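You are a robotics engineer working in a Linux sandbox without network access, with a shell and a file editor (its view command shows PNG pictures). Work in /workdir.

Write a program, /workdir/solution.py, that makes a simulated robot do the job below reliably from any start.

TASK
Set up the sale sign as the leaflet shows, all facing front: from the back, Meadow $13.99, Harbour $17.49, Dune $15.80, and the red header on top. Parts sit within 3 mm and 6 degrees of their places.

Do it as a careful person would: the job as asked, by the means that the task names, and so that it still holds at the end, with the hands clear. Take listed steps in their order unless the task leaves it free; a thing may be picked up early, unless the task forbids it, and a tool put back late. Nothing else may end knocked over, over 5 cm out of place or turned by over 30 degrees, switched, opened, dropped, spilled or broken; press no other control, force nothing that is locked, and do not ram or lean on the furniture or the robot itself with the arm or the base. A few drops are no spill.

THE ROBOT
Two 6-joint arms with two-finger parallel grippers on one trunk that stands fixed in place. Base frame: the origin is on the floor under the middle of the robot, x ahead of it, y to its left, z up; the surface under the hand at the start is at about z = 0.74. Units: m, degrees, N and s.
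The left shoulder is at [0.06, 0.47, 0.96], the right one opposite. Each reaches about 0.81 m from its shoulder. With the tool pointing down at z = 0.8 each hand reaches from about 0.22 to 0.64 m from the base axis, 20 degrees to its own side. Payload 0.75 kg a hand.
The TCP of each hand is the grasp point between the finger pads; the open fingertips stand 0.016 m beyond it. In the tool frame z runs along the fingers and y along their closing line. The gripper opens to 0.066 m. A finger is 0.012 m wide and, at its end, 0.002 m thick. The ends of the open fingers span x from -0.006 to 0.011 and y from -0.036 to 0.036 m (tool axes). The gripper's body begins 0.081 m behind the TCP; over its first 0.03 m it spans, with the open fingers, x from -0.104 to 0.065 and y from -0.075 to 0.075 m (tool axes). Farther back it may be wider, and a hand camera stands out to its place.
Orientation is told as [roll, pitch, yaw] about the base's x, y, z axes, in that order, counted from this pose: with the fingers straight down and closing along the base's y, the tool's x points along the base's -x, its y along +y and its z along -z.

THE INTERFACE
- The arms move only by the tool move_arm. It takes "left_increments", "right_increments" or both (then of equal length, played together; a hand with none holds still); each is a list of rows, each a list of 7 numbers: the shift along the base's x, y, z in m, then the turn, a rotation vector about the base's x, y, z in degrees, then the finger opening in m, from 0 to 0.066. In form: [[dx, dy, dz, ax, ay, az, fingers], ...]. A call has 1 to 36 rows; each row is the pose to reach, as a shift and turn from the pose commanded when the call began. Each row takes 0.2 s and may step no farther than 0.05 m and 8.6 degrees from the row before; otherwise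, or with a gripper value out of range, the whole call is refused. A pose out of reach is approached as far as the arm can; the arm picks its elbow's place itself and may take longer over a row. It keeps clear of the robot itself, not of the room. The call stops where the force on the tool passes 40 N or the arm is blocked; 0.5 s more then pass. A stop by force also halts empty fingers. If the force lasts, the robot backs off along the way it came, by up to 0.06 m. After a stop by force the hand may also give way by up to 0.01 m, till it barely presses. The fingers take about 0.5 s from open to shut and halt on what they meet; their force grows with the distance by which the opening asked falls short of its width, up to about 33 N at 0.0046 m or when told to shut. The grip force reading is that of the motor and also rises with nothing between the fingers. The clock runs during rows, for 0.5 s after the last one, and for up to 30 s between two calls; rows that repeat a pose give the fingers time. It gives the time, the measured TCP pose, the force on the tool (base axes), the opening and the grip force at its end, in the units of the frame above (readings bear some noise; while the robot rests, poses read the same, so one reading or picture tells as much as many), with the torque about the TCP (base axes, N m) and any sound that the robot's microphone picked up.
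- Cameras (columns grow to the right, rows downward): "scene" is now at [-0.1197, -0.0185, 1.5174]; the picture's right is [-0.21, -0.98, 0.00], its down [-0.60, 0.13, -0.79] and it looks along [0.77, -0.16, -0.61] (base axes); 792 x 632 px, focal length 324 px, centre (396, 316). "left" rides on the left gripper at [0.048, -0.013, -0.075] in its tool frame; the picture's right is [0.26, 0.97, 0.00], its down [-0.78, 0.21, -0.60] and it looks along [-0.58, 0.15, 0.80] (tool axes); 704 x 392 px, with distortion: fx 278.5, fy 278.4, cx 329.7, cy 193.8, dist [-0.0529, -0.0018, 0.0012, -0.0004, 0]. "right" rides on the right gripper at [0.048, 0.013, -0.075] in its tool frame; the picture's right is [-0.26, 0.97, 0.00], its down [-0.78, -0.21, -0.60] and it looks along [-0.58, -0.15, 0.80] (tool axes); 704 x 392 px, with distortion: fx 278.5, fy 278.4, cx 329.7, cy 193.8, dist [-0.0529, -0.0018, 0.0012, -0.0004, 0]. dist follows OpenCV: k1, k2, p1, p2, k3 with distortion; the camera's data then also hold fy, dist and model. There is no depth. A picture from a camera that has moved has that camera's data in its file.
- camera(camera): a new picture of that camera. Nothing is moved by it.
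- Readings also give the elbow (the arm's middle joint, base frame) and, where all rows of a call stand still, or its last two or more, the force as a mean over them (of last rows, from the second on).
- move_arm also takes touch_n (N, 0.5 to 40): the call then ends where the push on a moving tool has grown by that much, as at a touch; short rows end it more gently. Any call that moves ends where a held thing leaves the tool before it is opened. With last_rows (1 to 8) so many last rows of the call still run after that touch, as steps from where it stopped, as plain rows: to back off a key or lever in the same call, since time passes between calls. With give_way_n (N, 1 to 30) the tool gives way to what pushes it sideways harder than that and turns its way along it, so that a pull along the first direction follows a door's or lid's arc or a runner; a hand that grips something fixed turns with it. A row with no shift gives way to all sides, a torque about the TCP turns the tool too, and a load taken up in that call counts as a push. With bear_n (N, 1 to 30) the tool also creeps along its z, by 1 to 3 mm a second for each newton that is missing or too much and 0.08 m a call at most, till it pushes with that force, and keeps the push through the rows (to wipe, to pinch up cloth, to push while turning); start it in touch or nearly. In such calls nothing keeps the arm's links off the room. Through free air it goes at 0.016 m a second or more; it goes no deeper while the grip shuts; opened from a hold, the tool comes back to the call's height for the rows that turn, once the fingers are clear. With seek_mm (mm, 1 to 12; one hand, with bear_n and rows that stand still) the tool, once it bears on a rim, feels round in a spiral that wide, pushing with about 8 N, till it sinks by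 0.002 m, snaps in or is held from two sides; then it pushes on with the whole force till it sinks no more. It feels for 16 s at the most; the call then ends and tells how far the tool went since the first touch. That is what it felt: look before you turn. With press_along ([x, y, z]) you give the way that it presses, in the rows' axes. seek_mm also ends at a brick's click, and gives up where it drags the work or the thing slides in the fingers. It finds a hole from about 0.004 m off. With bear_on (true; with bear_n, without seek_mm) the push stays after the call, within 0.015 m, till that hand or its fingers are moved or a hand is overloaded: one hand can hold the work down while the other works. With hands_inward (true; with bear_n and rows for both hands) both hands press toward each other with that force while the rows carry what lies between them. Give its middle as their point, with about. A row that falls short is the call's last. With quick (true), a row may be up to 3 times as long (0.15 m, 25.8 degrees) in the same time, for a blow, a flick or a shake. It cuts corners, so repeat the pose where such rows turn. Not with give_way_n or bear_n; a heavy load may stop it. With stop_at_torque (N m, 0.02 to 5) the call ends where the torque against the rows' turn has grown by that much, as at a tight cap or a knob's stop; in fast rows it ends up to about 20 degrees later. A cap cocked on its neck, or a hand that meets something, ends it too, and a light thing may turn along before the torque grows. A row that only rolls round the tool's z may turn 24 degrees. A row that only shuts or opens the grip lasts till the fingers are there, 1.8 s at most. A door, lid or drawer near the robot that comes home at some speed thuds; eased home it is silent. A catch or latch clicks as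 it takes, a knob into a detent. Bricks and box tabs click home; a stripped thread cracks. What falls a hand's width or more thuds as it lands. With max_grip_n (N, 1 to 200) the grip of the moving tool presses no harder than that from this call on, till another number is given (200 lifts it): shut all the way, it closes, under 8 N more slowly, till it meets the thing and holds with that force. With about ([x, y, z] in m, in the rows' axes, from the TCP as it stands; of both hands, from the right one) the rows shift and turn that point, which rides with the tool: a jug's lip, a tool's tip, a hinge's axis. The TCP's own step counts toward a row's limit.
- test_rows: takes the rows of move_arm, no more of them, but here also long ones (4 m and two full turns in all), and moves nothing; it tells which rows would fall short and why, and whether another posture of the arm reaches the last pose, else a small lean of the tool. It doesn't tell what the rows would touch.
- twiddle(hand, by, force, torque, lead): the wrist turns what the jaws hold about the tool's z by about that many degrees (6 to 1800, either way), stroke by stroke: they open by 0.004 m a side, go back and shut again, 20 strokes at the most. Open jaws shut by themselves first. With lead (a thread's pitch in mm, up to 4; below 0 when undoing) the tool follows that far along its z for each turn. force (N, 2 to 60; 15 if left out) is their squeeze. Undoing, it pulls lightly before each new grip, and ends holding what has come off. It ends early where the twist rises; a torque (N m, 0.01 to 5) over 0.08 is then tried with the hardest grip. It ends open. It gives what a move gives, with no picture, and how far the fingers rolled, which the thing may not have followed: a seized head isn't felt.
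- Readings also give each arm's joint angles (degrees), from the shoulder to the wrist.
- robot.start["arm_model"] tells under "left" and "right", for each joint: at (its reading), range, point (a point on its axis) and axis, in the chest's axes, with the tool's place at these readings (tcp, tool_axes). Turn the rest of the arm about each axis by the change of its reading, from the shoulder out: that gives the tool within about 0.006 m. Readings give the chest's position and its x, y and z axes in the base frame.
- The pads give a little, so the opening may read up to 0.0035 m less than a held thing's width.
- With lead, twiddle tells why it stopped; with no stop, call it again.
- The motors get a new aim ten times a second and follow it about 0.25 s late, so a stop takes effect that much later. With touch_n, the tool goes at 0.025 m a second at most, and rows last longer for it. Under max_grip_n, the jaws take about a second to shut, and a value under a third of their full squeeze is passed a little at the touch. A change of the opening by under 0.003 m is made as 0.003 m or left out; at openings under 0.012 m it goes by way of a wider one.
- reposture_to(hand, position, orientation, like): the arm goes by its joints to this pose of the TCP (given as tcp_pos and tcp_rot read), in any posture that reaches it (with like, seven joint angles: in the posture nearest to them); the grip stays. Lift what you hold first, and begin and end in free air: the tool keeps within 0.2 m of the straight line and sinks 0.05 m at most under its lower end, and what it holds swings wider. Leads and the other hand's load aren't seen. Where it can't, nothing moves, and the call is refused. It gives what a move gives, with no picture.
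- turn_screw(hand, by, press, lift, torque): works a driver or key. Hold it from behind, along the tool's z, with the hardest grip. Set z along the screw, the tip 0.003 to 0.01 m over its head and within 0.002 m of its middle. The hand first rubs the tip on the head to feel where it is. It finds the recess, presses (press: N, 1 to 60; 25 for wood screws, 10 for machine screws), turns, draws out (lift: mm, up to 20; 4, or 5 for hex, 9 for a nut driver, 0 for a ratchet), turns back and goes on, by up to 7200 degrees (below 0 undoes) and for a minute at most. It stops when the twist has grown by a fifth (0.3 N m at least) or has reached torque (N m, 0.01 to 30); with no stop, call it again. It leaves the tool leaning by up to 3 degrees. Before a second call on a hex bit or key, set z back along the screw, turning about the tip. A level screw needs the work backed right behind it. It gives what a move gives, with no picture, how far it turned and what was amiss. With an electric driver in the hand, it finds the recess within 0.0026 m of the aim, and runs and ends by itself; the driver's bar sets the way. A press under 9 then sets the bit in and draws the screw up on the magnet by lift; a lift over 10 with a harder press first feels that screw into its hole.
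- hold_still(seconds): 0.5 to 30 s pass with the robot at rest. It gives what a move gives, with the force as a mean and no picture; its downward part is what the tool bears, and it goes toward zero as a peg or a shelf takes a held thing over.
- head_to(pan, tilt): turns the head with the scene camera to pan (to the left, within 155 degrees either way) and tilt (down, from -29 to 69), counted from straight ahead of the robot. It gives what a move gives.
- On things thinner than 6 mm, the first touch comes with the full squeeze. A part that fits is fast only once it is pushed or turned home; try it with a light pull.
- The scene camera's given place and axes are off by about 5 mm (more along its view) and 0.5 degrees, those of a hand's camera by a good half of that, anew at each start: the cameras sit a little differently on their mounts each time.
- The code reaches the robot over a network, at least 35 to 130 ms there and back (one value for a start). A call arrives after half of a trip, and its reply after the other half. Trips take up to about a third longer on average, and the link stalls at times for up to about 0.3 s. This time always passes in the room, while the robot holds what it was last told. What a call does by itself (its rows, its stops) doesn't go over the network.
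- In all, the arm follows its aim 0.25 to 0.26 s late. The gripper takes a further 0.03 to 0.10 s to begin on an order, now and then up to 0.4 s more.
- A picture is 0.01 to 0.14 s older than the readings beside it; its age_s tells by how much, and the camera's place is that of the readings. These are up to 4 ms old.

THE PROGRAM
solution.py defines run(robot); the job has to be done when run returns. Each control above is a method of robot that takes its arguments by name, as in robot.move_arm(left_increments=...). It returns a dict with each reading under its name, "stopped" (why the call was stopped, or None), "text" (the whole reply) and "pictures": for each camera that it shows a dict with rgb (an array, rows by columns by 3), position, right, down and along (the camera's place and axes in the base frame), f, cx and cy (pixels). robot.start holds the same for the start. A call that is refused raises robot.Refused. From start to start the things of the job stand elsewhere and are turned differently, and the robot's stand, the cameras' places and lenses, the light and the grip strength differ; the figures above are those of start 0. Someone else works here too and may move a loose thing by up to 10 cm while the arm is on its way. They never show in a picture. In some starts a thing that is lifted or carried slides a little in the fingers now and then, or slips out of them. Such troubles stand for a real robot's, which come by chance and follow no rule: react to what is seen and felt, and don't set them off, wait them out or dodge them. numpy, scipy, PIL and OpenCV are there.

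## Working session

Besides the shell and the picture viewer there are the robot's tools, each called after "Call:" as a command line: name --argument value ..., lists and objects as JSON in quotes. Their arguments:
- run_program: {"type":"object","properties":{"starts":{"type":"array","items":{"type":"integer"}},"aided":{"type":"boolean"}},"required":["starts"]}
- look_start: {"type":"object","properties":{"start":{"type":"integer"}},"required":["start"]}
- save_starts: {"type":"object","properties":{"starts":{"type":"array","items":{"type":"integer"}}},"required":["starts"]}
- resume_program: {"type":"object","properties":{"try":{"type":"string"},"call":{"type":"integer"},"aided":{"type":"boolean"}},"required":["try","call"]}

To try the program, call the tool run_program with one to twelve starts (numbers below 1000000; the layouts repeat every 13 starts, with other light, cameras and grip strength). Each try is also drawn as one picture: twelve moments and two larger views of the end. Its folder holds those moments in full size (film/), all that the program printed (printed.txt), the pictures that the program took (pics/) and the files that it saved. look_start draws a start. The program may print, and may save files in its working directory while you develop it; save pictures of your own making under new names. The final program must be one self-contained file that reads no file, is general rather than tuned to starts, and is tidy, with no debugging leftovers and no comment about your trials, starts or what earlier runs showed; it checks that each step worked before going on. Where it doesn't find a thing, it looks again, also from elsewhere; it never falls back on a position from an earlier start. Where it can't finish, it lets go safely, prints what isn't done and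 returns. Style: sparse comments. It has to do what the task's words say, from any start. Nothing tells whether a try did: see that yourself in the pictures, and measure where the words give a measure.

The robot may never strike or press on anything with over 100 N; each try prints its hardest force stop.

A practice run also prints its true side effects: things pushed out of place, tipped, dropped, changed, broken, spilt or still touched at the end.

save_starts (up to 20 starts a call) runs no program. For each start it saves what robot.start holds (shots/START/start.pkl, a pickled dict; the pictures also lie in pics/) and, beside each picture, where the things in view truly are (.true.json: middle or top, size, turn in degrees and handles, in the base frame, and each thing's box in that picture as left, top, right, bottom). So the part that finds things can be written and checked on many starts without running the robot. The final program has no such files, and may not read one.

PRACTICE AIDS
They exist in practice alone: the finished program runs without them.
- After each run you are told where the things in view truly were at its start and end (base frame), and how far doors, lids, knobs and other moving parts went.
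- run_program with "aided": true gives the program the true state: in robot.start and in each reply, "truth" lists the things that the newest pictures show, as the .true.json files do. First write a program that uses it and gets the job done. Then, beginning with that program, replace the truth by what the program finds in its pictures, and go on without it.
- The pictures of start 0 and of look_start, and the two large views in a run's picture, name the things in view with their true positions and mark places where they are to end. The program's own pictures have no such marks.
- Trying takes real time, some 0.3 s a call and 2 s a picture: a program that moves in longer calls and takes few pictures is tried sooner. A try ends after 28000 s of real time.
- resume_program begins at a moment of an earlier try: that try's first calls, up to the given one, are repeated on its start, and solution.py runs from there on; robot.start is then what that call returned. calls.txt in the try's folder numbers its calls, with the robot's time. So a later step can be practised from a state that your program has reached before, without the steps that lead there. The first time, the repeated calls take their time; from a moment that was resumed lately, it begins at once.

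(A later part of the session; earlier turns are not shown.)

```bash
cd /workdir; cat src/a_base.py src/b_vision.py
```

```text
"""Set up the sale sign: three rows of a style block and four digits, then the header."""
import itertools

import cv2
import numpy as np
from numpy.linalg import inv, norm
from scipy.spatial.transform import Rotation

MM = 1e-3
DEG = np.pi / 180
TABLE_Z = 0.74
RNG = np.random.default_rng(0)


# ---------------------------------------------------------------- frames

def pose(p=(0, 0, 0), R=np.eye(3)):
    R, p = np.asarray(R, float), np.asarray(p, float)
    M = np.zeros(np.broadcast_shapes(R.shape[:-2], p.shape[:-1]) + (4, 4))
    M[..., :3, :3], M[..., :3, 3], M[..., 3, 3] = R, p, 1
    return M


def rot(axis, angle):
    c, s = np.cos(angle), np.sin(angle)
    i, j = (axis + 1) % 3, (axis + 2) % 3
    R = np.zeros(np.shape(angle) + (3, 3))
    R[..., axis, axis] = 1
    R[..., i, i], R[..., i, j], R[..., j, i], R[..., j, j] = c, -s, s, c
    return R


def turn(axis, angle):
    return pose(R=rot(axis, angle))


def twist(x):
    x = np.asarray(x, float)
    return pose(x[..., :3], Rotation.from_rotvec(x[..., 3:]).as_matrix())


def untwist(M):
    return np.concatenate([M[..., :3, 3], Rotation.from_matrix(M[..., :3, :3]).as_rotvec()], -1)


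def apply(M, P):
    return np.asarray(P, float) @ np.swapaxes(M[..., :3, :3], -1, -2) + (M[..., None, :3, 3] if np.ndim(P) > 1 else M[..., :3, 3])


def shifted(M, d):
    return pose(d) @ M


def yaw_of(M):
    return np.arctan2(M[1, 0] - M[0, 1], M[0, 0] + M[1, 1])


def tilt_of(M):
    return np.arccos(np.clip(M[2, 2], -1, 1))


def angle_between(A, B):
    return norm(untwist(inv(A) @ B)[..., 3:], axis=-1)


def unit(v):
    return v / np.maximum(norm(v, axis=-1, keepdims=True), 1e-12)


def spread(shift, angle):
    """Covariance of a pose, from standard deviations in mm and degrees."""
    return np.diag(np.r_[np.ones(3) * shift * MM, np.ones(3) * angle * DEG] ** 2)


def moved_cov(cov, M):
    """A pose covariance of frame A, told in the frame B = A @ M."""
    Rt, p = M[:3, :3].T, M[:3, 3]
    A = np.block([[Rt, -Rt @ np.cross(np.eye(3), p)], [np.zeros((3, 3)), Rt]])
    return A @ cov @ A.T


def grid(*axes):
    return np.array(list(itertools.product(*axes)), float)


# ---------------------------------------------------------------- pictures

# One finger in the tool frame, y counted from half the opening: its blade and its root.
BLADE = np.array([[x, y, z] for z, xs, ys in ((15.5, (0, 10), (0, 2.2)), (-42, (-21, 22), (6, 26)))
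                  for x in xs for y in ys]) * MM
ROOT = np.array([[x, y, z] for y in (6, 27) for x, z in
                 ((22, -42), (-21, -42), (-26, -62), (29, -48), (31, -56), (27, -64), (15, -70))]) * MM


def fingers(points, gap):
    return [points * [1, s, 1] + [0, s * gap / 2, 0] for s in (1, -1)]


def sample(image, uv):
    flat = np.asarray(uv, np.float32).reshape(-1, 2)
    padded = np.resize(flat, (-(-max(len(flat), 1) // 512), 512, 2))
    values = cv2.remap(image, padded, None, cv2.INTER_LINEAR, borderMode=cv2.BORDER_REPLICATE)
    return values.reshape((-1,) + image.shape[2:])[:len(flat)].reshape(np.shape(uv)[:-1] + image.shape[2:])


class Picture:
    def __init__(self, data):
        self.f = np.array([data["f"], data.get("fy", data["f"])])
        self.centre = np.array([data["cx"], data["cy"]])
        self.dist = np.array(data.get("dist", np.zeros(5)), float)
        axes = np.array([data["right"], data["down"], data["along"]]).T
        self.told = self.cam = pose(data["position"], Rotation.from_matrix(axes).as_matrix())
        self.rgb = cv2.GaussianBlur(np.asarray(data["rgb"], np.float32), (0, 0), 0.6)
        self.grey = self.rgb.mean(2)
        self.free = np.zeros(self.grey.shape, np.float32)
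        self.free[3:-3, 3:-3] = 1
        self.maps = {}

    def project(self, P):
        z = np.maximum(P[..., 2], 1e-3)
        x, y = P[..., 0] / z, P[..., 1] / z
        k1, k2, p1, p2, _ = self.dist
        r = np.minimum(x * x + y * y, 3.5)
        k = 1 + r * (k1 + k2 * r)
        uv = np.stack([x * k + 2 * p1 * x * y + p2 * (r + 2 * x * x),
                       y * k + 2 * p2 * x * y + p1 * (r + 2 * y * y)], -1)
        return np.clip(uv * self.f + self.centre, -3000, 3000)

    def pixels(self, P):
        return self.project(apply(inv(self.cam), P))

    def on_level(self, uv, z):
        matrix = np.array([[self.f[0], 0, self.centre[0]], [0, self.f[1], self.centre[1]], [0, 0, 1]])
        xy = cv2.undistortPoints(np.asarray(uv, float).reshape(-1, 1, 2), matrix, self.dist)[:, 0]
        rays = np.c_[xy, np.ones(len(xy))] @ self.cam[:3, :3].T
        return self.cam[:3, 3] + rays * ((z - self.cam[2, 3]) / np.minimum(rays[:, 2:], -1e-3))

    def hide(self, hull, margin=4):
        """Leave out the pixels of a convex body, given by its corners in the camera's frame."""
        P = (hull[:, None, None] + (hull[None] - hull[:, None])[:, :, None] * np.linspace(0, 1, 7)[:, None]).reshape(-1, 3)
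        P = P[(P[:, 2] > 0.004) & (np.hypot(P[:, 0], P[:, 1]) < 2 * P[:, 2])]
        if len(P):
            outline = cv2.convexHull(self.project(P).round().astype(np.int32))
            cv2.fillConvexPoly(self.free, outline, 0)
            cv2.polylines(self.free, [outline], True, 0, 2 * margin)

    def inner(self):
        if "inner" not in self.maps:
            self.maps["inner"] = cv2.erode(self.free, np.ones((41, 41)), borderValue=0)
        return self.maps["inner"]

    def feature(self, name, blur=0):
        if (name, blur) not in self.maps:
            if blur:
                weight = cv2.GaussianBlur(self.free, (0, 0), blur) + 1e-6
                self.maps[name, blur] = cv2.GaussianBlur(self.feature(name) * self.free, (0, 0), blur) / weight
            elif name == "light":
                self.maps[name, blur] = np.log(self.grey + 8)
            else:
                self.maps[name, blur] = self.colour(name)
        return self.maps[name, blur]

    def colour(self, name):
        """How much each pixel has of a part's colour, from 0 to 1."""
        if "chroma" not in self.maps:
            logs = np.log(cv2.GaussianBlur(self.rgb, (0, 0), 0.8) + 12)
            chroma = np.dstack([logs[..., 0] - logs[..., 1], logs[..., 1] - logs[..., 2]])
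            plain = (self.free > 0) & (self.grey > 0.6 * np.percentile(self.grey, 92)) & (norm(chroma, axis=2) < 0.25)
            self.maps["chroma"] = chroma - (np.median(chroma[plain], 0) if plain.any() else 0)
            self.maps["white"] = np.median(self.grey[plain]) if plain.any() else self.grey.max()
        chroma = self.maps["chroma"]
        hue, width, strength, dimmest = COLOURS[name]
        off = (np.arctan2(chroma[..., 1], chroma[..., 0]) / DEG - hue + 180) % 360 - 180
        return (np.clip(2 - 2 * np.abs(off) / width, 0, 1) * np.clip(2 * norm(chroma, axis=2) / strength - 0.7, 0, 1)
                * np.clip(5 * (self.grey / self.maps["white"] / dimmest - 0.8), 0, 1)).astype(np.float32)


# Hue and its half width in degrees, strength, and least brightness against the table.
COLOURS = {"meadow": (82, 25, 0.5, 0.3), "harbour": (-135, 50, 0.2, 0.25),
           "dune": (-8, 35, 0.2, 0.45), "header": (2, 28, 0.5, 0.12)}


class Model:
    """What a thing looks like, in its own frame: oriented edge points and groups of shaded points."""
    least_facing, play = 0.15, 0

    def __init__(self):
        self.edge = np.zeros((0, 3))
        self.along = np.zeros((0, 3))
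        self.sides = np.zeros((0, 2, 3))
        self.sign = np.zeros(0)
        self.shades = []

    def add_line(self, a, b, sides, step, sign=0):
        """sign: +1 if the picture is darker to the left of a -> b, as seen from outside."""
        a, b = np.array(a, float), np.array(b, float)
        n = max(1, int(norm(b - a) / step))
        end = 0.5 if sign else 1.0
        self.edge = np.r_[self.edge, a + (b - a) * ((np.arange(n) + end) / (n - 1 + 2 * end))[:, None]]
        self.along = np.r_[self.along, np.tile(unit(b - a), (n, 1))]
        self.sides = np.r_[self.sides, np.tile(np.array(sides, float), (n, 1, 1))]
        self.sign = np.r_[self.sign, np.full(n, sign)]

    def add_outline(self, corners, normal, step, sign=0):
        for a, b in zip(corners, np.roll(corners, -1, 0)):
            if norm(b - a) > 0.6 * step or not sign:
                self.add_line(a, b, (normal, normal), step, sign)

    def add_shade(self, feature, points, values, normal=None):
        self.shades.append((feature, np.array(points, float), np.array(values, float), normal))

    def hidden(self, points, eye):
        return np.zeros(len(points), bool)

    def edges_from(self, eye):
        """The edge points, and which of them face the eye."""
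        return self.edge, np.einsum("nkj,nj->nk", self.sides, unit(eye - self.edge)).max(1) > 0.12

    def shades_from(self, eye):
        return [(feature, P, values) for feature, P, values, normal in self.shades
                if normal is None or unit(eye - P.mean(0)) @ normal > self.least_facing]


def behind_box(points, eye, box, half):
    """Which points a box (its pose, half sizes) hides from the eye."""
    P, e = apply(inv(box), points), apply(inv(box), eye)
    d = e - P
    d[np.abs(d) < 1e-9] = 1e-9
    a, b = (-half - P) / d, (half - P) / d
    near, far = np.minimum(a, b).max(1), np.maximum(a, b).min(1)
    return (near < far) & (far > 0) & (near < 1)


def unseen(model, points, eye, screens):
    out = model.hidden(points, eye)
    for box, half in screens:
        out = out | behind_box(points, eye, box, half)
    return out


def likeness(pic, groups, K, blur):
    """Mean correlation between the shaded points and the picture, for each pose K (model to camera)."""
    total, count = 0, 0
    for feature, P, values in groups:
        uv = pic.project(apply(K, P))
        w = sample(pic.free, uv)
        seen = sample(pic.feature(feature, blur), uv)
        n = w.sum(-1, keepdims=True) + 1e-6
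        a = values - (w * values).sum(-1, keepdims=True) / n
        b = seen - (w * seen).sum(-1, keepdims=True) / n
        r = (w * a * b).sum(-1) / np.sqrt(((w * a * a).sum(-1) + 0.1) * ((w * b * b).sum(-1) + 1e-3 * n[..., 0]))
        total, count = total + r * np.minimum(n[..., 0] / 40, 1), count + 1
    return total / max(count, 1)


def open_groups(model, eye, screens):
    groups = []
    for feature, P, values in model.shades_from(eye):
        keep = ~unseen(model, P, eye, screens)
        if keep.sum() > 10:
            groups.append((feature, P[keep], values[keep]))
    return groups


def search(pic, model, K, cov, screens=(), rounds=9, n=250):
    """Coarse pose by the cross-entropy method, about K with covariance cov."""
    groups = open_groups(model, inv(K)[:3, 3], screens)
    if not groups:
        return K
    some = groups[0][1]
    some = some[sample(pic.free, pic.project(apply(K, some))) > 0][::7]
    some = some if len(some) else groups[0][1][::7]
    prior, mean = inv(cov), np.zeros(6)
    cov = cov * 2
    for _ in range(rounds):
        x = np.r_[[mean], RNG.multivariate_normal(mean, cov, n)]
        Ks = K @ twist(x)
        scatter = np.median(pic.project(apply(Ks[:40], some)).std(0))
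        blur = int(np.clip(2 ** np.floor(np.log2(scatter / 3 + 1e-6)), 1, model.coarsest))
        score = likeness(pic, groups, Ks, blur) - 0.002 * np.einsum("ni,ij,nj->n", x, prior, x)
        best = x[np.argsort(-score)[:n // 10]]
        mean, cov = best.mean(0), 0.7 * np.cov(best.T) + 0.25 * cov
    return K @ twist(mean)


def find_edges(pic, uv, tangent, sign, reach):
    """The nearest strong edge across each point: its offset in pixels, its strength, the normals."""
    normal = np.c_[-tangent[:, 1], tangent[:, 0]]
    s = np.arange(-reach - 1, reach + 1.01, 0.5)
    wide = np.where(sign == 0, 1.5, 0.5)[:, None, None, None]
    at = (uv[:, None, None] + normal[:, None, None] * s[:, None, None]
          + tangent[:, None, None] * wide * np.arange(-1, 2)[:, None])
    profile = sample(pic.rgb, at).mean(2)
    slope = profile[:, 2:] - profile[:, :-2]
    g = np.where(sign[:, None] == 0, norm(slope, axis=2) / 3 ** 0.5, slope.mean(2) * sign[:, None])
    s = s[1:-1]
    peak = (g[:, 1:-1] >= g[:, 2:]) & (g[:, 1:-1] > g[:, :-2])
    k = np.argmax(np.sqrt(np.maximum(g[:, 1:-1], 0)) * peak * np.exp(-0.7 * (s[1:-1] / reach) ** 2), 1) + 1
    i = np.arange(len(k))
    a, b, c = g[i, k - 1], g[i, k], g[i, k + 1]
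    return s[k] + np.clip(0.25 * (a - c) / np.minimum(a - 2 * b + c, -1e-6), -0.5, 0.5), b * peak[i, k - 1], normal


class Fit:
    def __init__(self, K, info, support, count):
        self.K, self.info, self.support, self.count = K, info, support, count


def track(pic, model, K, cov, screens=(), reaches=(5, 3, 2, 2), anchor=None):
    """Fit the model's edges to the picture. cov is that of the pose `anchor` (K if not given)."""
    anchor, prior = K if anchor is None else anchor, inv(cov)
    steps = twist(np.eye(6) * 1e-5)
    info, support, count = np.zeros((6, 6)), 0, 0
    for reach in reaches:
        eye = inv(K)[:3, 3]
        P, keep = model.edges_from(eye)
        uv = pic.project(apply(K, P))
        keep &= sample(pic.free, uv) > 0.99
        keep[keep] = ~unseen(model, P[keep], eye, screens)
        count = keep.sum()
        if count < 12:
            return Fit(K, np.zeros((6, 6)), 0, count)
        P, uv = P[keep], uv[keep]
        tangent = unit(pic.project(apply(K, P + 1e-4 * model.along[keep])) - uv)
        offset, strength, normal = find_edges(pic, uv, tangent, model.sign[keep], reach)
        target = uv + normal * offset[:, None]
        trust = np.clip(strength / 5 - 0.2, 0, 1)
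        for _ in range(3):
            uv = pic.project(apply(K, P))
            r = ((target - uv) * normal).sum(1)
            J = ((pic.project(apply(K @ steps, P)) - uv) * normal).sum(2).T / 1e-5
            w = trust / (1 + (r / (reach / 4)) ** 2) / (reach / 3) ** 2
            info = J.T @ (J * w[:, None])
            K = K @ twist(np.linalg.solve(info + prior, J.T @ (w * r) - prior @ untwist(inv(anchor) @ K)))
        support = np.mean((np.abs(r) < 0.8 + model.play * pic.f[0] / apply(K, P)[:, 2]) & (trust > 0.1))
    return Fit(K, info, support, count)


def locate(pic, model, K, cov, screens=(), tries=2, enough=0.6):
    """The best of a few coarse searches, each followed by the edge fit."""
    best = None
    for _ in range(tries):
        fit = track(pic, model, search(pic, model, K, cov, screens), cov * 4, screens, anchor=K)
        if best is None or fit.support > best.support:
            best = fit
        if best.support > enough:
            break
    return best


# ---------------------------------------------------------------- the stand

# The stand's frame: origin under the middle of its front edge, x to the back, y to the left.
HALF_WIDTH = 0.125
STEP_X = np.array([0, 65.9, 131.8, 197.8, 224]) * MM
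STEP_Z = np.array([21.7, 33.8, 45.8, 57.6]) * MM
FOOT_Z = 2.6 * MM
POCKET_X = 33.2 * MM
POCKET_Y = np.array([84.5, 12.1, -20.0, -62.1, -94.2]) * MM
POCKET_HALF = np.array([[13.5, 28.5]] + [[13.5, 13.5]] * 4) * MM
POCKET_DEPTH = 8.3 * MM
SLOT_X = 212.1 * MM
SLOT_DEPTH = 13.6 * MM
SLOT_HALF = np.array([3.5, 101.0]) * MM
DOLLAR = ("46.5,40.4 44.8,41.3 44,44 42.5,46.9 39.4,48.3 36.7,48 33.8,45.6 32.2,41.4 26.9,41.2 27.6,43.8 "
          "30,45 29.2,48.8 26.2,47.8 23.7,44.6 22.9,41.3 20.5,41.1 20.6,39.6 23.1,39.4 23.8,35.7 25,33.6 "
          "28.1,32 31,32.2 33.4,33.5 34.6,35.2 36,39.3 40.7,39.4 40.5,38.1 38.1,36.3 38.8,32.8 42.1,34 "
          "43.4,35.5 44.5,39.2")
UP, FRONT, LEFT = np.array([0, 0, 1.]), np.array([-1., 0, 0]), np.array([0, 1., 0])


def polygon(text):
    return np.array([pair.split(",") for pair in text.split()], float) * MM


def inside(outline, points):
    outline = (outline / MM).astype(np.float32)
    return np.array([cv2.pointPolygonTest(outline, (x / MM, y / MM), False) > 0 for x, y in points[:, :2]])


def rectangle(x, y, z, hx, hy):
    return np.array([[x - hx, y - hy, z], [x + hx, y - hy, z], [x + hx, y + hy, z], [x - hx, y + hy, z]])


def stand_height(P, pockets=True):
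    x, y = P[..., 0], P[..., 1]
    step = np.clip(np.searchsorted(STEP_X, x) - 1, 0, 3)
    z = STEP_Z[step]
    if pockets:
        in_row = (step < 3) & (np.abs(x - STEP_X[step] - POCKET_X) < POCKET_HALF[0, 0])
        z = z - POCKET_DEPTH * (in_row & (np.abs(y[..., None] - POCKET_Y) < POCKET_HALF[:, 1]).any(-1))
    return np.where((x > 0) & (x < STEP_X[4]) & (np.abs(y) < HALF_WIDTH), z, 0)


class Stand(Model):
    coarsest = 8
    least_likeness, least_support = 0.5, 0.66

    def __init__(self):
        super().__init__()
        w, dollar = HALF_WIDTH, polygon(DOLLAR)
        circle = np.array([24.3, -41.1]) * MM + 2.65 * MM * rot(2, np.arange(10) * np.pi / 5)[:, :2, 0]
        self.add_line((0, -w, FOOT_Z), (0, w, FOOT_Z), (FRONT, FRONT), 5 * MM)
        points, values = [], []
        for i, z in enumerate(STEP_Z):
            x0, x1 = STEP_X[i:i + 2]
            self.add_outline(rectangle((x0 + x1) / 2, 0, z, (x1 - x0) / 2, w), UP, 4 * MM)
            low = STEP_Z[i - 1] if i else FOOT_Z
            for s in (1, -1):
                self.add_line((x0, s * w, low), (x0, s * w, z), (FRONT, s * LEFT), 3 * MM)
            riser = grid([x0], np.linspace(-0.12, 0.12, 14), [(z + low) / 2])
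            top = grid([x0 + 5 * MM, x1 - 5 * MM], np.linspace(-0.12, 0.12, 14), [z])
            points += [riser, top]
            values += [np.zeros(len(riser)), np.full(len(top), 0.35)]
            if i == 3:
                break
            x = x0 + POCKET_X
            for y, (hx, hy) in zip(POCKET_Y, POCKET_HALF):
                self.add_outline(rectangle(x, y, z, hx, hy), UP, 2.5 * MM)
                self.add_line((x + hx, y - hy, z - POCKET_DEPTH), (x + hx, y + hy, z - POCKET_DEPTH), (UP, UP), 5 * MM)
                wall = grid([x + hx], y + np.array([-0.7, 0, 0.7]) * hy, [z - POCKET_DEPTH / 2])
                rim = grid(x + np.array([-8, 8]) * MM, y + np.array([-1, 1]) * (hy + 2.4 * MM), [z])
                points += [wall, rim]
                values += [np.full(3, -0.2), np.full(4, 0.35)]
            for outline, step in ((dollar, 3.2 * MM), (circle, 2.2 * MM)):
                self.add_outline(np.c_[outline + [x0, 0], np.full(len(outline), z + 0.2 * MM)], UP, 1.6 * MM, -1)
                lo, hi = outline.min(0) - step, outline.max(0) + step
                marks = grid(np.arange(lo[0], hi[0], step), np.arange(lo[1], hi[1], step), [z])
                points.append(marks + [x0, 0, 0])
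                values.append(np.where(inside(outline, marks), 1, 0.35))
        self.add_outline(rectangle(SLOT_X, 0, STEP_Z[3], *SLOT_HALF), UP, 4 * MM)
        sides = grid(np.arange(5, 220, 12) * MM, [-w - 6 * MM, w + 6 * MM], [0])
        sides[:, 2] = stand_height(sides * [1, 0, 1], False)
        around = np.r_[grid([-20 * MM, -10 * MM], np.linspace(-w, w, 18), [0]), sides,
                       grid([STEP_X[4] + 8 * MM], np.linspace(-w, w, 12), [STEP_Z[3]])]
        self.add_shade("light", np.concatenate(points + [around]), np.concatenate(values + [np.ones(len(around))]))

    def hidden(self, points, eye):
        rays = points[:, None] + unit(eye - points)[:, None] * (np.geomspace(1.5, 70, 14) * MM)[:, None]
        return (rays[..., 2] < stand_height(rays) - 0.1 * MM).any(1)


class Fingertips(Model):
    """The outline of the open fingers, which shows how the camera sits on the hand."""

    def __init__(self, gap):
        super().__init__()
        tip, tip_out, heel, back, knee = np.array(
            [[9.8, 0, 15.5], [9.6, 2.6, 15.5], [0, 0, 15.5], [-21.1, 5.8, -42.5], [21.1, 26.3, -41]]) * MM
        for s in (1, -1):
            for a, b, t0, t1, step, sign in ((tip, heel, 0.1, 0.9, 1.2, s), (heel, back, 0.04, 0.6, 2.5, s),
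                                             (tip_out, knee, 0.05, 0.55, 2.5, -s)):
                ends = [(a + t * (b - a)) * [1, s, 1] + [0, s * gap / 2, 0] for t in (t0, t1)]
                self.add_line(*ends, (-UP, -UP), step * MM, sign)
```

```bash
cd /workdir; cat src/g_world.py
```

```text
# ---------------------------------------------------------------- what is where

STEP_BOXES = [(pose(((x0 + x1) / 2, 0, z / 2)), np.array([(x1 - x0) / 2, HALF_WIDTH, z / 2]))
              for x0, x1, z in zip(STEP_X, STEP_X[1:], STEP_Z)]
PART_BOXES = [(pose((x + POCKET_X, y, z + 6 * MM)), np.r_[half, 15 * MM])
              for x, z in zip(STEP_X[:3], STEP_Z) for y, half in zip(POCKET_Y, POCKET_HALF)]
PART_BOXES.append((pose((SLOT_X, 0, STEP_Z[3] + 0.03)), np.r_[SLOT_HALF, 0.03]))
LEAFLET_LEAN = turn(1, 29 * DEG)
LEAFLET_BOX = pose((0.003, 0, 0.15)), np.array([0.005, 0.218, 0.155])
HOLDER_BOX = pose((0, 0, -0.031)), np.array([0.022, 0.06, 0.01])
CELLS = grid(np.arange(0.25, 0.85, 0.02), np.arange(-0.75, 0.76, 0.02), [TABLE_Z + PART_HEIGHT])
ERROR_SPREAD = np.r_[np.full(6, 3 * DEG), np.full(6, 0.4 * DEG), np.full(3, 3 * MM)]


def best_pose(pic, groups, poses, blur):
    scores = np.concatenate([likeness(pic, groups, inv(pic.cam) @ part, blur) for part in np.array_split(poses, 20)])
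    return poses[scores.argmax()], scores.max()


def whitener(cov):
    return np.linalg.cholesky(inv(cov)).T


class Thing:
    """A part or the stand, placed by where it was in a hand's frame at certain joint readings."""

    def __init__(self, model, arm, in_tool):
        self.model, self.name = model, getattr(model, "name", "stand")
        self.seat, self.handled = None, False
        self.place(arm, in_tool)

    def place(self, arm, in_tool):
        self.arm, self.q, self.in_tool = arm, arm.q, in_tool
        self.doubt, self.sighted, self.or_at = spread(4, 3), False, None
        self.refresh()

    def refresh(self):
        self.pose = corrected(self.arm.hand, self.q, self.arm.errors) @ self.in_tool


class Calibration:
    """The errors of both arms' readings, from views of the stand and of parts that stand on the table."""

    def __init__(self, arms, stand):
        self.arms = arms
        self.marks = [[] for _ in arms]
        self.guess = np.r_[arms[0].errors, arms[1].errors, stand[:2, 3], yaw_of(stand)]
        self.spread = np.r_[ERROR_SPREAD, ERROR_SPREAD, 15 * MM, 15 * MM, 3 * DEG]
        self.x = self.guess.copy()

    def add(self, arm, fit, height=None):
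        in_tool = arm.mount @ fit.K
        cov = inv(fit.info + np.eye(6)) + moved_cov(spread(1, 0.3), in_tool) + spread(0.3, 0.1 if height is None else 0.5)
        weight = np.zeros((6, 6))
        told = slice(0, 6) if height is None else slice(2, 5)
        weight[told, told] = whitener(cov[told, told])
        self.marks[self.arms.index(arm)].append((arm.q, in_tool, weight, height or 0))

    def residuals(self, x):
        stand = pose(np.c_[x[:, 30:32], np.full(len(x), TABLE_Z)], rot(2, x[:, 32]))[:, None]
        out = []
        for i, (arm, marks) in enumerate(zip(self.arms, self.marks)):
            if marks:
                q, in_tool, weight, height = map(np.array, zip(*marks))
                M = corrected(arm.hand, q, x[:, None, 15 * i:15 * i + 15]) @ in_tool
                D = inv(stand) @ M
                r = np.stack([D[..., 0, 3], D[..., 1, 3], D[..., 2, 3] - height, D[..., 2, 1], -D[..., 2, 0], D[..., 1, 0]], -1)
                out.append(np.einsum("nij,mnj->mni", weight, r))
        return np.concatenate(out, 1)

    def solve(self):
        for scale in (30, 3, 3) if sum(map(len, self.marks)) < 40 else (3,):
            r = self.residuals(np.r_[[self.x], self.x + 1e-6 * np.eye(33)])
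            w = np.repeat(1 / (1 + (norm(r[0], axis=1) / scale) ** 2), 6)
            J, r = (r[1:] - r[0]).reshape(33, -1) / 1e-6, r[0].ravel()
            self.x -= np.linalg.solve((J * w) @ J.T + np.diag(self.spread ** -2), J @ (w * r) + (self.x - self.guess) / self.spread ** 2)
        for i, arm in enumerate(self.arms):
            arm.errors = self.x[15 * i:15 * i + 15]


class World:
    def __init__(self, arms):
        self.arms = arms
        self.things = []
        self.fixtures = []
        self.stand = self.stand_view = self.header = self.holder = self.calibration = None
        self.seen = np.zeros(len(CELLS), bool)
        self.last_places = {}

    def loose(self, name):
        return [thing for thing in self.things if thing.name == name and not thing.seat]

    def forget(self, thing):
        """The part is no longer where it was: the table around there has to be searched again."""
        self.things = [other for other in self.things if other is not thing]
        self.last_places[thing.name] = thing.pose[:3, 3]
        self.seen &= norm(CELLS[:, :2] - thing.pose[:2, 3], axis=1) > 0.25

    def find_stand(self, pic):
        """The stand and the leaflet, roughly, in a picture of the head's camera."""
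        eye = pic.cam[:3, 3] - (0.47, 0, TABLE_Z)
        groups = [(feature, P[::2], values[::2]) for feature, P, values in open_groups(STAND, eye, PART_BOXES)]
        places = grid(np.arange(0.25, 0.72, 0.012), np.arange(-0.45, 0.45, 0.012), [TABLE_Z])
        rough, _ = best_pose(pic, groups, np.concatenate([pose(places, rot(2, a * DEG)) for a in range(-24, 25, 12)]), 2)
        fit = locate(pic, STAND, inv(pic.cam) @ rough, spread(np.array([8, 8, 1]), np.array([0.2, 0.2, 4])), PART_BOXES)
        if Sighting(pic, STAND, fit, PART_BOXES).likeness < 0.5:
            return False
        found = pic.cam @ fit.K
        self.stand = pose((*found[:2, 3], TABLE_Z), rot(2, yaw_of(found)))
        self.calibration, self.stand_view = Calibration(self.arms, self.stand), None
        printed = [("light", grid(np.arange(0.28, 0.01, -0.02), np.arange(0.2, -0.21, -0.02), [0])[:, ::-1], -bitmap("leaflet").ravel())]
        places = grid(np.arange(0.23, 0.36, 0.006), np.arange(-0.25, 0.25, 0.006), [0])
        poses = np.concatenate([self.stand @ pose(places, rot(2, a * DEG)) @ LEAFLET_LEAN for a in (-4, 0, 4)])
        leaflet, score = best_pose(pic, printed, poses, 1)
        if score < 0.4:
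            leaflet = self.stand @ pose((0.27, 0, 0)) @ LEAFLET_LEAN
        self.fixtures = [(inv(self.stand) @ leaflet @ LEAFLET_BOX[0], LEAFLET_BOX[1])] + STEP_BOXES
        return True

    def find_header(self, pic):
        """The upright header, roughly, in a picture of the head's camera."""
        model, found = MODELS["header"], []
        in_slot = apply(self.stand, (SLOT_X, 0, STEP_Z[3] - SLOT_DEPTH + model.half[2]))
        for p in colour_guesses(pic, "header", self.ground) + [in_slot]:
            places = p + grid(np.arange(-30, 31, 6), np.arange(-30, 31, 6), [0]) * MM
            poses = np.concatenate([pose(places, rot(2, a * DEG)) for a in range(-78, 79, 6)])
            rough, _ = best_pose(pic, model.shades_from(pic.cam[:3, 3] - p), poses, 1)
            cov = spread(np.array([4, 4, 0.5]), np.array([0.3, 0.3, 3]))
            found.append(Sighting(pic, model, track(pic, model, inv(pic.cam) @ rough, cov, (), (2, 2, 2))))
        best, arm = max(found, key=lambda s: s.score), self.arms[1]
        if best.likeness < 0.4:
            return False
        in_tool = inv(arm.pose) @ best.pose
        self.holder = self.holder or Thing(model, arm, in_tool)
        self.header = self.header or Thing(model, arm, in_tool)
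        self.header.place(arm, in_tool)
        self.header.doubt = spread(np.array([12, 12, 4]), np.array([1.5, 1.5, 3]))
        self.things = [thing for thing in self.things if thing is not self.header] + [self.header]
        return True

    def boxes(self, without=None, fixtures=True):
        boxes = [(thing.pose, thing.model.half) for thing in self.things if thing is not without]
        if self.holder is not None and not (without and without.name == "header"):
            boxes.append((self.holder.pose @ HOLDER_BOX[0], HOLDER_BOX[1]))
        return boxes + [(self.stand @ M, half) for M, half in self.fixtures if fixtures]

    def screens(self, pic, M, size, without=None, fixtures=True):
        """The boxes that may hide something of that size at M, in its frame."""
        eye, near = pic.cam[:3, 3], []
        for box, half in self.boxes(without, fixtures):
            t = np.clip((box[:3, 3] - eye) @ (M[:3, 3] - eye) / norm(M[:3, 3] - eye) ** 2, 0, 1)
            if norm(eye + t * (M[:3, 3] - eye) - box[:3, 3]) < size + norm(half) and not (
                    fixtures and norm(box[:3, 3] - M[:3, 3]) < 18 * MM and half.max() < 0.03):
                near.append((inv(M) @ box, half))
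        return near

    def ground(self, P):
        local = apply(inv(self.stand), P)
        step = stand_height(local, False)
        return TABLE_Z + np.where(step > 0, step - POCKET_DEPTH / 2, 0)

    def sight(self, pic, model, M, cov, without=None, coarse=False):
        screens = self.screens(pic, M, norm(model.half), without)
        K = inv(pic.cam) @ M
        fit = locate(pic, model, K, cov, screens, 1) if coarse else track(pic, model, K, cov, screens, (3, 2, 2, 2))
        return Sighting(pic, model, fit, screens)

    def resight(self, pic, thing, M, cov):
        """A known part where it is expected: first by its edges alone, then by a wider search."""
        best = self.sight(pic, thing.model, M, cov, thing)
        for _ in range(2):
            if not best.clear:
                best = max(best, self.sight(pic, thing.model, M, cov, thing, True), key=lambda s: s.score)
        return best

    def see_stand(self, arm, pic):
        K = inv(pic.cam) @ self.stand
        points = apply(K, STAND.edge)
        if ((sample(pic.free, pic.project(points)) > 0.9) & (norm(points, axis=1) < 0.3) & (points[:, 2] > 0.02)).sum() < 200:
            return None
        model = Assembly([thing.seat for thing in self.things if thing.seat])
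        screens = [(inv(self.stand) @ thing.pose, thing.model.half - 1.2 * MM * bool(thing.seat)) for thing in self.things
                   if norm(thing.pose[:3, 3] - self.stand[:3, 3]) < 0.35]
        lever = inv(arm.pose) @ self.stand
        known = bool(self.calibration.marks[self.arms.index(arm)])
        fit = track(pic, model, K, moved_cov(spread(3, 1), lever), screens, (6, 4, 3, 2, 2))
        for shift, angle in ((3, 1), (4, 1.5), (10, 3)) if known else ((10, 3),) * 5:
            if fit.support < 0.8:
                fit = max(fit, locate(pic, model, K, moved_cov(spread(shift, angle), lever), screens, 1), key=lambda f: f.support)
        return fit if fit.support > 0.66 and fit.count > 130 else None

    def see_held(self, arm, pic):
        """Measure how the held part sits in the fingers."""
        thing = arm.held
        for slip in (1, 3):
            cov = moved_cov(spread(np.array([3 * slip, 1, 3 * slip]), np.array([1.5, 4 * slip, 1.5])), pose(-PAD) @ thing.in_tool)
            sighting = self.resight(pic, thing, arm.pose @ thing.in_tool, cov)
            if sighting.good:
                break
        if sighting.good:
            thing.place(arm, arm.mount @ sighting.fit.K)
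        pic.hide(apply(inv(arm.mount) @ thing.in_tool, thing.model.corners()), 3)
        return sighting

    def see_lean(self, arm, thing):
        """Which way and how far the header leans between the open fingers, and whether that is seen well."""
        pic, foot = arm.picture(), pose(-thing.model.half * UP)
        guesses = inv(pic.cam) @ thing.pose @ foot @ turn(1, np.arange(-18, 19, 3) * DEG) @ inv(foot)
        best = max((track(pic, thing.model, K, spread(2, 0.7), reaches=(8, 5, 3, 2, 2)) for K in guesses), key=lambda fit: fit.support)
        return (pic.cam @ best.K)[:3, 2] * [1, 1, 0], best.support > 0.65

    def discover(self, pic):
        found = []
        for guess in digit_guesses(pic, self.ground):
            found.append(max((self.sight(pic, MODELS[name], M, spread(5, 3)) for name, M in guess), key=lambda s: s.score))
        for name in BLOCKS:
            cov = spread(np.array([8, 8, 3]), np.array([2, 2, 18]))
            known = [thing for thing in self.things if thing.name == name]
            if any(thing.seat or thing is arm.held for thing in known for arm in self.arms):
                continue
            for p in colour_guesses(pic, name, self.ground):
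                if norm(p - pic.cam[:3, 3]) > 0.34 or any(norm(thing.pose[:3, 3] - p) < thing.model.half[1] for thing in known):
                    continue
                best = None
                for yaw in (-25, 25, 0, -65, 65, 180, 130, -130):
                    sighting = self.sight(pic, MODELS[name], pose(p, rot(2, yaw * DEG)), cov, coarse=True)
                    best = sighting if best is None or sighting.score > best.score else best
                    if best.clear:
                        break
                if best.clear and best.fit.count > 55:
                    found.append(best)
        return [s for s in found if s.good and abs(s.pose[2, 3] - PART_HEIGHT / 2 - self.ground(s.pose[:3, 3])) < 14 * MM]

    def share_in_view(self, pic, thing):
        points = apply(inv(pic.cam) @ thing.pose, thing.model.edge[:thing.model.rim])
        top = thing.model.edge[:thing.model.rim]
        hidden = unseen(thing.model, top, apply(inv(thing.pose), pic.cam[:3, 3]), self.screens(pic, thing.pose, norm(thing.model.half), thing))
        return np.mean((sample(pic.free, pic.project(points)) > 0.9) & (points[:, 2] > 0.02) & ~hidden)

    def look(self, arm, around=True):
        """Take a picture with the hand's camera and learn what it shows."""
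        pic = arm.picture()
        pic.held = self.see_held(arm, pic) if arm.held else None
        pic.stand = self.see_stand(arm, pic)
        if pic.stand:
            self.calibration.add(arm, pic.stand)
            self.stand_view = Thing(STAND, arm, arm.mount @ pic.stand.K)
            self.recalibrate(arm, pic)
        pic.things = self.see_things(arm, pic) if around else []
        return pic

    def see_things(self, arm, pic):
        sightings, confirmed = self.discover(pic), []
        for thing in list(self.things):
            distance = norm(thing.pose[:3, 3] - pic.cam[:3, 3])
            here = [s for s in sightings if norm(s.pose[:3, 3] - thing.pose[:3, 3]) < 18 * MM]
            sightings = [s for s in sightings if s not in here]
            share = self.share_in_view(pic, thing) if distance < (0.4 if thing.name == "header" else 0.26) else 0
            if share > (0.2 if thing.name == "header" else 0.4) and not any(s.clear for s in here):
                here += [self.resight(pic, thing, M, thing.doubt) for M in (thing.pose, thing.or_at) if M is not None]
            best = max(here, key=lambda s: s.score, default=None)
            if best and best.good and (best.model is thing.model or best.clear and not thing.seat):
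                confirmed.append((thing, best))
            elif share > 0.85 and not thing.seat and best.score < 0.7:
                self.forget(thing)
        for sighting in sorted(sightings, key=lambda s: -s.score):
            if all(norm(sighting.pose[:3, 3] - s.pose[:3, 3]) > 18 * MM for _, s in confirmed):
                name = sighting.model.name
                self.things = [thing for thing in self.things if name in DIGITS or thing.name != name]
                self.things.append(Thing(sighting.model, arm, np.eye(4)))
                confirmed.append((self.things[-1], sighting))
        for thing, sighting in confirmed:
            thing.model, thing.name = sighting.model, sighting.model.name
            thing.place(arm, arm.mount @ sighting.fit.K)
            thing.sighted = True
            on_table = self.ground(thing.pose[:3, 3]) == TABLE_Z and tilt_of(thing.pose) < 6 * DEG
            if thing.name == "header":
                self.holder = self.holder if thing.handled else Thing(thing.model, arm, thing.in_tool)
                thing.doubt = spread(np.array([3, 3, 2]), np.array([0.8, 0.8, 1.2]))
            elif on_table and sighting.clear and norm(sighting.fit.K[:3, 3]) < 0.26:
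                self.calibration.add(arm, sighting.fit, PART_HEIGHT / 2)
        self.recalibrate(arm, pic)
        self.seen |= in_view(pic, pic.cam, CELLS)
        return [thing for thing, _ in confirmed]

    def misfit(self, thing, seat):
        """How far a part is from its seat; 1 is the most that the noise of its last sighting explains."""
        place = self.stand @ seat.nearest(inv(self.stand) @ thing.pose)
        shift, ray = thing.pose[:3, 3] - place[:3, 3], unit(thing.pose[:3, :3] @ apply(inv(thing.in_tool), thing.arm.mount[:3, 3]))
        return max(norm(np.cross(shift, ray)) / (2.2 * MM), abs(shift @ ray) / (4 * MM), angle_between(place, thing.pose) / (4.5 * DEG))

    def is_at(self, thing, seat):
        """Whether a part is in its seat or on it, if not well."""
        offset = apply(inv(self.stand @ seat.pose), thing.pose[:3, 3])
        return np.all(np.abs(offset) < np.maximum(seat.half, 0.013) + [0, 0, 0.01]) and (seat.name != "header" or tilt_of(thing.pose) < 25 * DEG)

    def recalibrate(self, arm, pic):
        if any(self.calibration.marks):
            self.calibration.solve()
        pic.cam = arm.pose @ arm.mount
        for thing in filter(None, self.things + [self.stand_view, self.holder]):
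            thing.refresh()
        if self.stand_view:
            self.stand = self.stand_view.pose
        for thing in self.things:
            if thing.seat and not (pic.stand and thing.arm is arm and thing.q is arm.q):
                thing.pose = self.stand @ thing.seat.pose


def in_view(pic, cams, points):
    """Whether a cube's top at these points would be seen whole and sharp from these camera poses."""
    local = apply(inv(cams), points)
    distance = norm(local, axis=-1)
    return ((sample(pic.inner(), pic.project(local)) > 0.9) & (distance < 0.29) & (local[..., 2] > 0.55 * distance)
            & (cams[..., 2, 3, None] - points[:, 2] > 0.5 * distance))
```

```bash
cd /workdir; cat src/i_job.py
```

```text
# ---------------------------------------------------------------- the job

# Where the pads go in the stand's frame, their tilt in degrees, and how much of the arm's bearing they follow.
STAND_VIEWS = [(0.03, 0.04, 0.15, 15, 0.5), (0, 0, 0.12, 30, 1), (0.12, 0.09, 0.13, 20, 0.7), (0, 0.08, 0.13, 0, 0.2),
               (0.06, 0.02, 0.12, 10, 0.7), (-0.03, 0.05, 0.11, 25, 0.6), (0.08, 0.1, 0.11, 15, 1)]


class Job:
    def __init__(self, robot):
        self.robot = robot
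        self.arms = [Arm(robot, "left"), Arm(robot, "right")]
        self.world = World(self.arms)
        self.plan = Planner(self.world)
        self.active = None
        self.oriented = False
        self.open_views = {}
        self.pockets = [Pocket(name, row, column) for row, block, price in ROWS for column, name in enumerate([block, *price])]
        self.slot = Slot()
        self.seats = self.pockets + [self.slot]

    # -- getting about

    def park(self, arm):
        rest = tool_pose((0.32, 0.47 * arm.side, 0.99))
        if arm.miss(rest) < 0.03:
            return
        if self.world.stand is None:
            above = shifted(arm.pose, max(0.97 - arm.pose[2, 3], 0) * UP)
            arm.follow(joint_path(arm.hand, np.array([arm.pose, above, rest])))
        else:
            arm.follow(self.plan.route(arm, rest))
        arm.restate_aim()

    def travel(self, arm, goal):
        if self.active not in (None, arm):
            self.park(self.active)
        self.active = arm
        for _ in range(2):
            arm.follow(self.plan.route(arm, goal))
            if arm.miss(goal) < 12 * MM:
                return
            arm.restate_aim()
        raise Mishap(f"the {arm.hand} arm fell short of its goal")

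    def look(self, arm, around=True):
        self.check_grip(arm)
        return self.world.look(arm, around)

    def check_grip(self, arm):
        thing = arm.held
        if thing and arm.gap < min(2 * thing.model.half.min() - 4.5 * MM, 0.02):
            arm.release(OPEN)
            self.world.forget(thing)
            raise Mishap(f"the {thing.name} has left the fingers")

    # -- finding things

    def survey(self):
        if self.oriented:
            return True
        for arm in self.arms:
            arm.opening = OPEN
            self.park(arm)
            any(arm.find_mount() for _ in range(3))
            self.open_views[arm] = arm.picture()
        if not any(map(self.world.find_stand, self.head_views())):
            raise Mishap("the stand is not to be seen")
        if self.world.header not in self.world.things:
            any(map(self.world.find_header, self.head_views()))
        for arm in self.arms[::-1]:
            self.view_stand(arm)
        self.oriented = True
        self.search(self.all_found, self.world.stand[:3, 3], 0.3)
        return True

    def head_views(self):
        for arm in self.arms:
            self.park(arm)
        for pan in (-10, -28, 10, 28):
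            self.robot.head_to(pan=pan, tilt=40)
            yield Picture(self.robot.camera(camera="scene")["pictures"]["scene"])

    def view(self, thing):
        """Look at a part from near by. Gives the parts that are seen there."""
        arm, T = self.plan.view_of(self.open_views, thing)
        if arm is None:
            return []
        arm.opening = OPEN
        self.travel(arm, T)
        return self.look(arm).things

    def view_stand(self, arm):
        """Look at the stand from a few poses, which tells the errors of the arm's readings."""
        found = 0
        for x, y, z, tilt, share in STAND_VIEWS:
            p = apply(self.world.stand, (x, y * arm.side, z))
            out = unit((p - SHOULDER[arm.hand]) * [1, 1, 0])
            views = tool_pose(p - out * np.arange(0, 0.2, 0.01)[:, None], tilt * DEG, share * np.arctan2(out[1], out[0]))
            self.travel(arm, views[np.argmax(strain(arm, views) < 0.5)])
            found += self.look(arm, found > 0).stand is not None
            if found == 3:
                break
        if not found:
            raise Mishap(f"the {arm.hand} camera doesn't see the stand")

    def search(self, done, about, radius):
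        """Look over the table, nearest to a point first, until done() says so."""
        weight = np.exp(-norm(CELLS[:, :2] - about[:2], axis=1) / radius)
        for _ in range(2):
            for _ in range(16):
                if done():
                    return True
                arm, view = self.plan.next_view(self.open_views, weight * ~self.world.seen)
                if arm is None:
                    break
                arm.opening = OPEN
                self.travel(arm, view)
                self.look(arm)
                self.world.seen |= in_view(self.open_views[arm], view @ arm.mount, CELLS)
            self.world.seen[:] = False
        return done()

    def all_found(self):
        names = [thing.name for thing in self.world.things]
        wanted = [seat.name for seat in self.pockets]
        return all(names.count(name) >= wanted.count(name) for name in wanted)

    def find(self, name):
        if name != "header":
            return self.search(lambda: self.world.loose(name), self.world.last_places.get(name, self.world.stand[:3, 3]), 0.1)
        for _ in range(3):
            if any(thing in self.view(thing) for thing in self.world.loose(name)):
                return True
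            any(map(self.world.find_header, self.head_views()))
        return False

    # -- handling

    def reach(self, thing, seat, places):
        """Bring open fingers round a part. Gives the arm, and whether the part can go straight to its seat."""
        name = thing.name
        for _ in range(4):
            _, arm, grip, width, direct = self.plan.choose(thing, seat, places)
            if arm is None:
                break
            before = thing.pose
            arm.opening = opening_for(width)
            self.travel(arm, hovering(levelled(thing.pose) @ grip))
            if thing not in self.look(arm).things:
                break
            if thing.name != name:
                raise Mishap(f"the {name} looks different from near by")
            T = levelled(thing.pose) @ grip
            stages = np.array([[T, hovering(T, 0.3), hovering(T, 0.6)]])
            if (norm(before[:3, 3] - thing.pose[:3, 3]) < 12 * MM and angle_between(before, thing.pose) < 12 * DEG
                    and np.isfinite(stage_costs(arm, stages, np.array([arm.opening]), self.world.boxes(thing), True, 0)[0])):
                for goal, tolerance in ((hovering(T, 0.45), 2 * MM), (T, 1.5 * MM)):
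                    arm.line(goal)
                    arm.settle(goal, tolerance)
                return arm, direct
        self.world.forget(thing)
        raise Mishap(f"the {name} is not where it was, or can't be reached")

    def lift(self, arm, thing):
        start, opening = arm.pose, arm.opening
        arm.grip(thing)
        width = 2 * np.abs(thing.in_tool[1, :3]) @ thing.model.half
        if width - 4 * MM < arm.gap < width + 14 * MM:
            arm.line(shifted(arm.pose, 0.04 * UP))
            if arm.gap < width + 0.6 * MM:
                self.look(arm)
                return
            arm.line(start)
        arm.release(opening)
        arm.line(hovering(start))
        raise Mishap(f"the {thing.name} is not gripped well")

    def set_down(self, arm, seat=None, places=None):
        thing, width = arm.held, arm.gap + MM
        for _ in range(4):
            _, place = self.plan.best_place(arm, thing, inv(thing.in_tool), width, places or self.plan.places(thing, seat))
            if place is None:
                _, place = self.plan.best_place(arm, thing, inv(thing.in_tool), width, self.plan.places(thing, None))
            if place is None:
                raise Mishap(f"there is no room for the {thing.name}")
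            self.travel(arm, shifted(place @ inv(thing.in_tool), 0.04 * UP))
            known = len(self.world.things)
            self.look(arm)
            T = place @ inv(thing.in_tool)
            if len(self.world.things) <= known and np.isfinite(strain(arm, T)):
                break
            places = None
        arm.line(shifted(T, 6 * MM * UP), shifted(T, -(4 if thing.name == "header" else 2) * MM * UP))
        self.leave(arm)

    def leave(self, arm):
        arm.relax()
        if arm.held.name == "header":
            self.balance(arm, arm.held)
        else:
            arm.release(opening_for(arm.gap + MM))
        arm.line(arm.pose @ pose((0, 0, -0.025)), hovering(arm.pose))
        self.look(arm)

    def balance(self, arm, thing):
        """Let the header come to rest between loose fingers, until it is seen to stand by itself."""
        arm.release(0.008)
        for _ in range(6):
            self.robot.hold_still(seconds=1)
            arm.set_opening(0.026)
            lean, sure = self.world.see_lean(arm, thing)
            if sure and norm(lean) < 4.5 * DEG:
                break
            arm.set_opening(0.008)
            arm.line(shifted(arm.pose, -2 * MM * sure * unit(lean)))
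        arm.set_opening(0.036)

    def insert(self, arm, seat):
        """Lower one corner of the leaning part into its seat, slide it into the seat's corner, and let it stand up."""
        thing = arm.held

        def tool(*entry):
            return self.world.stand @ seat.entry(arm.side, *entry) @ inv(thing.in_tool)

        for tries in range(5):
            costs, (lean,) = self.plan.seat_costs(arm, thing, seat, inv(thing.in_tool)[None])
            if not np.isfinite(costs[0]):
                return False
            entering, grip = np.maximum(lean, seat.entering), thing.in_tool
            self.travel(arm, tool(entering, 3.5, 3.5, 22))
            first = self.look(arm, False)
            arm.line(tool(entering, 3.5, 3.5, 6))
            second = self.look(arm, False)
            if not (first.stand or second.stand or seat.resurveyed):
                self.oriented, seat.resurveyed = False, True
                raise Mishap("the stand is not seen where it was")
            if angle_between(grip, thing.in_tool) > 4 * DEG:
                continue
            arm.settle(tool(entering, 3.5, 3.5, 2.5), 1.5 * MM)
            deeper = -1.5 * MM * min(tries, 2) * UP
            arm.line(*[shifted(tool(*entry), deeper) for entry in seat.stroke(entering, lean)], step=2 * MM)
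            self.look(arm, False)
            arm.relax()
            if seat.entered(inv(self.world.stand) @ thing.pose, arm.side, tries):
                self.drop_in(arm, seat, tool((0, 0), 3, 0, -4))
                return True
            arm.line(shifted(arm.pose, 0.025 * UP))
        return False

    def drop_in(self, arm, seat, upright):
        """Let the part fall home. The header is pushed upright between the loose fingers, so that it slides down."""
        thing = arm.held
        arm.release(arm.gap + (11 if seat is self.slot else 5) * MM)
        thing.or_at = self.world.stand @ seat.pose
        if seat is self.slot:
            skews = np.arange(-24, 25) * DEG
            T = upright @ pose(PAD, rot(0, skews)) @ pose(-PAD)
            costs = strain(arm, T) + np.abs(skews) / (3 * DEG)
            if np.isfinite(costs.min()):
                arm.line(T[costs.argmin()], step=2 * MM)
            arm.set_opening(0.04)
        arm.line(shifted(arm.pose, 0.02 * UP), hovering(arm.pose))
        if seat is self.slot:
            if thing in self.view(thing) and tilt_of(thing.pose) > 2 * DEG and self.world.is_at(thing, seat):
                self.straighten(thing)
        else:
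            self.look(arm)
            if not self.seated(seat):
                self.view(thing)

    def straighten(self, thing):
        """Shift the header to its place in the slot with a light pinch. A hard grip would jam it there."""
        arm, _ = self.reach(thing, self.slot, self.plan.places(thing, self.slot))
        M, pinched = inv(self.world.stand @ self.slot.pose) @ thing.pose, apply(inv(thing.pose) @ arm.pose, PAD)
        back, along = (pinched - apply(M, pinched))[0], -apply(M, -thing.model.half * UP)[1]
        along = along + 2.5 * MM * np.sign(along) if M[2, 3] > 3 * MM else 0
        goal = shifted(arm.pose, self.world.stand[:3, :3] @ [back, along, 0])
        arm.set_opening(0, max_grip_n=4)
        arm.line(goal, step=2 * MM)
        arm.set_opening(0.04)
        arm.line(shifted(arm.pose, 0.02 * UP), hovering(arm.pose))
        thing.or_at = self.world.stand @ self.slot.pose
        self.view(thing)

    def empty_hands(self):
        for arm in self.arms:
            self.check_grip(arm)
            thing = arm.held
            if thing:
                thing.place(arm, thing.in_tool)
                if room(apply(thing.pose, thing.model.corners()), self.world.boxes(thing)) < 2 * MM:
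                    self.leave(arm)
                else:
                    self.set_down(arm)

    # -- the order of the work

    def seated(self, seat):
        for thing in self.world.loose(seat.name):
            if thing.sighted and not any(thing is arm.held for arm in self.arms) and self.world.misfit(thing, seat) < 1:
                thing.seat = seat
        return any(thing.seat is seat for thing in self.world.things)

    def advance(self, seat):
        """Take the next step towards filling a seat. True if there is none left to take."""
        if self.survey() and self.seated(seat) or not self.find(seat.name) or self.seated(seat):
            return True
        near = [thing for thing in self.world.things if not thing.seat and self.world.is_at(thing, seat)]
        strays = [thing for thing in near if thing.name != seat.name]
        if strays:
            arm, _ = self.reach(strays[0], None, self.plan.places(strays[0], None))
            self.lift(arm, strays[0])
            self.set_down(arm)
        elif near and seat is self.slot:
            self.straighten(near[0])
        else:
            loose = near or self.world.loose(seat.name)
            places = self.plan.places(loose[0], seat)
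            thing = min(loose, key=lambda thing: self.plan.choose(thing, seat, places)[0])
            arm, direct = self.reach(thing, seat, places)
            self.lift(arm, thing)
            if not (direct and self.insert(arm, seat)):
                self.set_down(arm, seat, places)
        return self.seated(seat)

    def inspect(self):
        """Look at the seated parts once more. One that isn't seen in its place counts as loose again."""
        pending = [thing for thing in self.world.things if thing.seat]
        for thing in pending * 2:
            if thing in pending:
                right = [other for other in self.view(thing) if other.seat and self.world.misfit(other, other.seat) < 1]
                pending = [other for other in pending if other not in right]
        for thing in pending:
            thing.seat, thing.sighted = None, False
        return True

    def retire(self):
        for arm in self.arms:
            self.park(arm)
        return True

    def persist(self, tries, step, *arguments):
        """Repeat a step until it is done, with empty hands before each try."""
        for _ in range(tries):
            try:
                self.empty_hands()
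                if step(*arguments):
                    return True
            except Mishap as mishap:
                print(f"Trouble: {mishap}.")
        return False

    def missing(self):
        return [seat for seat in self.seats if not any(thing.seat is seat for thing in self.world.things)]

    def work(self):
        for _ in range(3):
            if not self.missing() or not self.persist(3, self.survey):
                return
            side = np.sign(self.world.stand[1, 3])
            for seat in sorted(self.pockets, key=lambda s: (-s.row, s.name in DIGITS, side * s.pose[1, 3])) + [self.slot]:
                self.persist(10, self.advance, seat)
            self.persist(3, self.inspect)


def run(robot):
    job = Job(robot)
    job.work()
    job.persist(5, job.retire)
    missing = [seat.label for seat in job.missing()]
    print("Not done: " + ", ".join(missing) if missing else "The sign is set up.")
```

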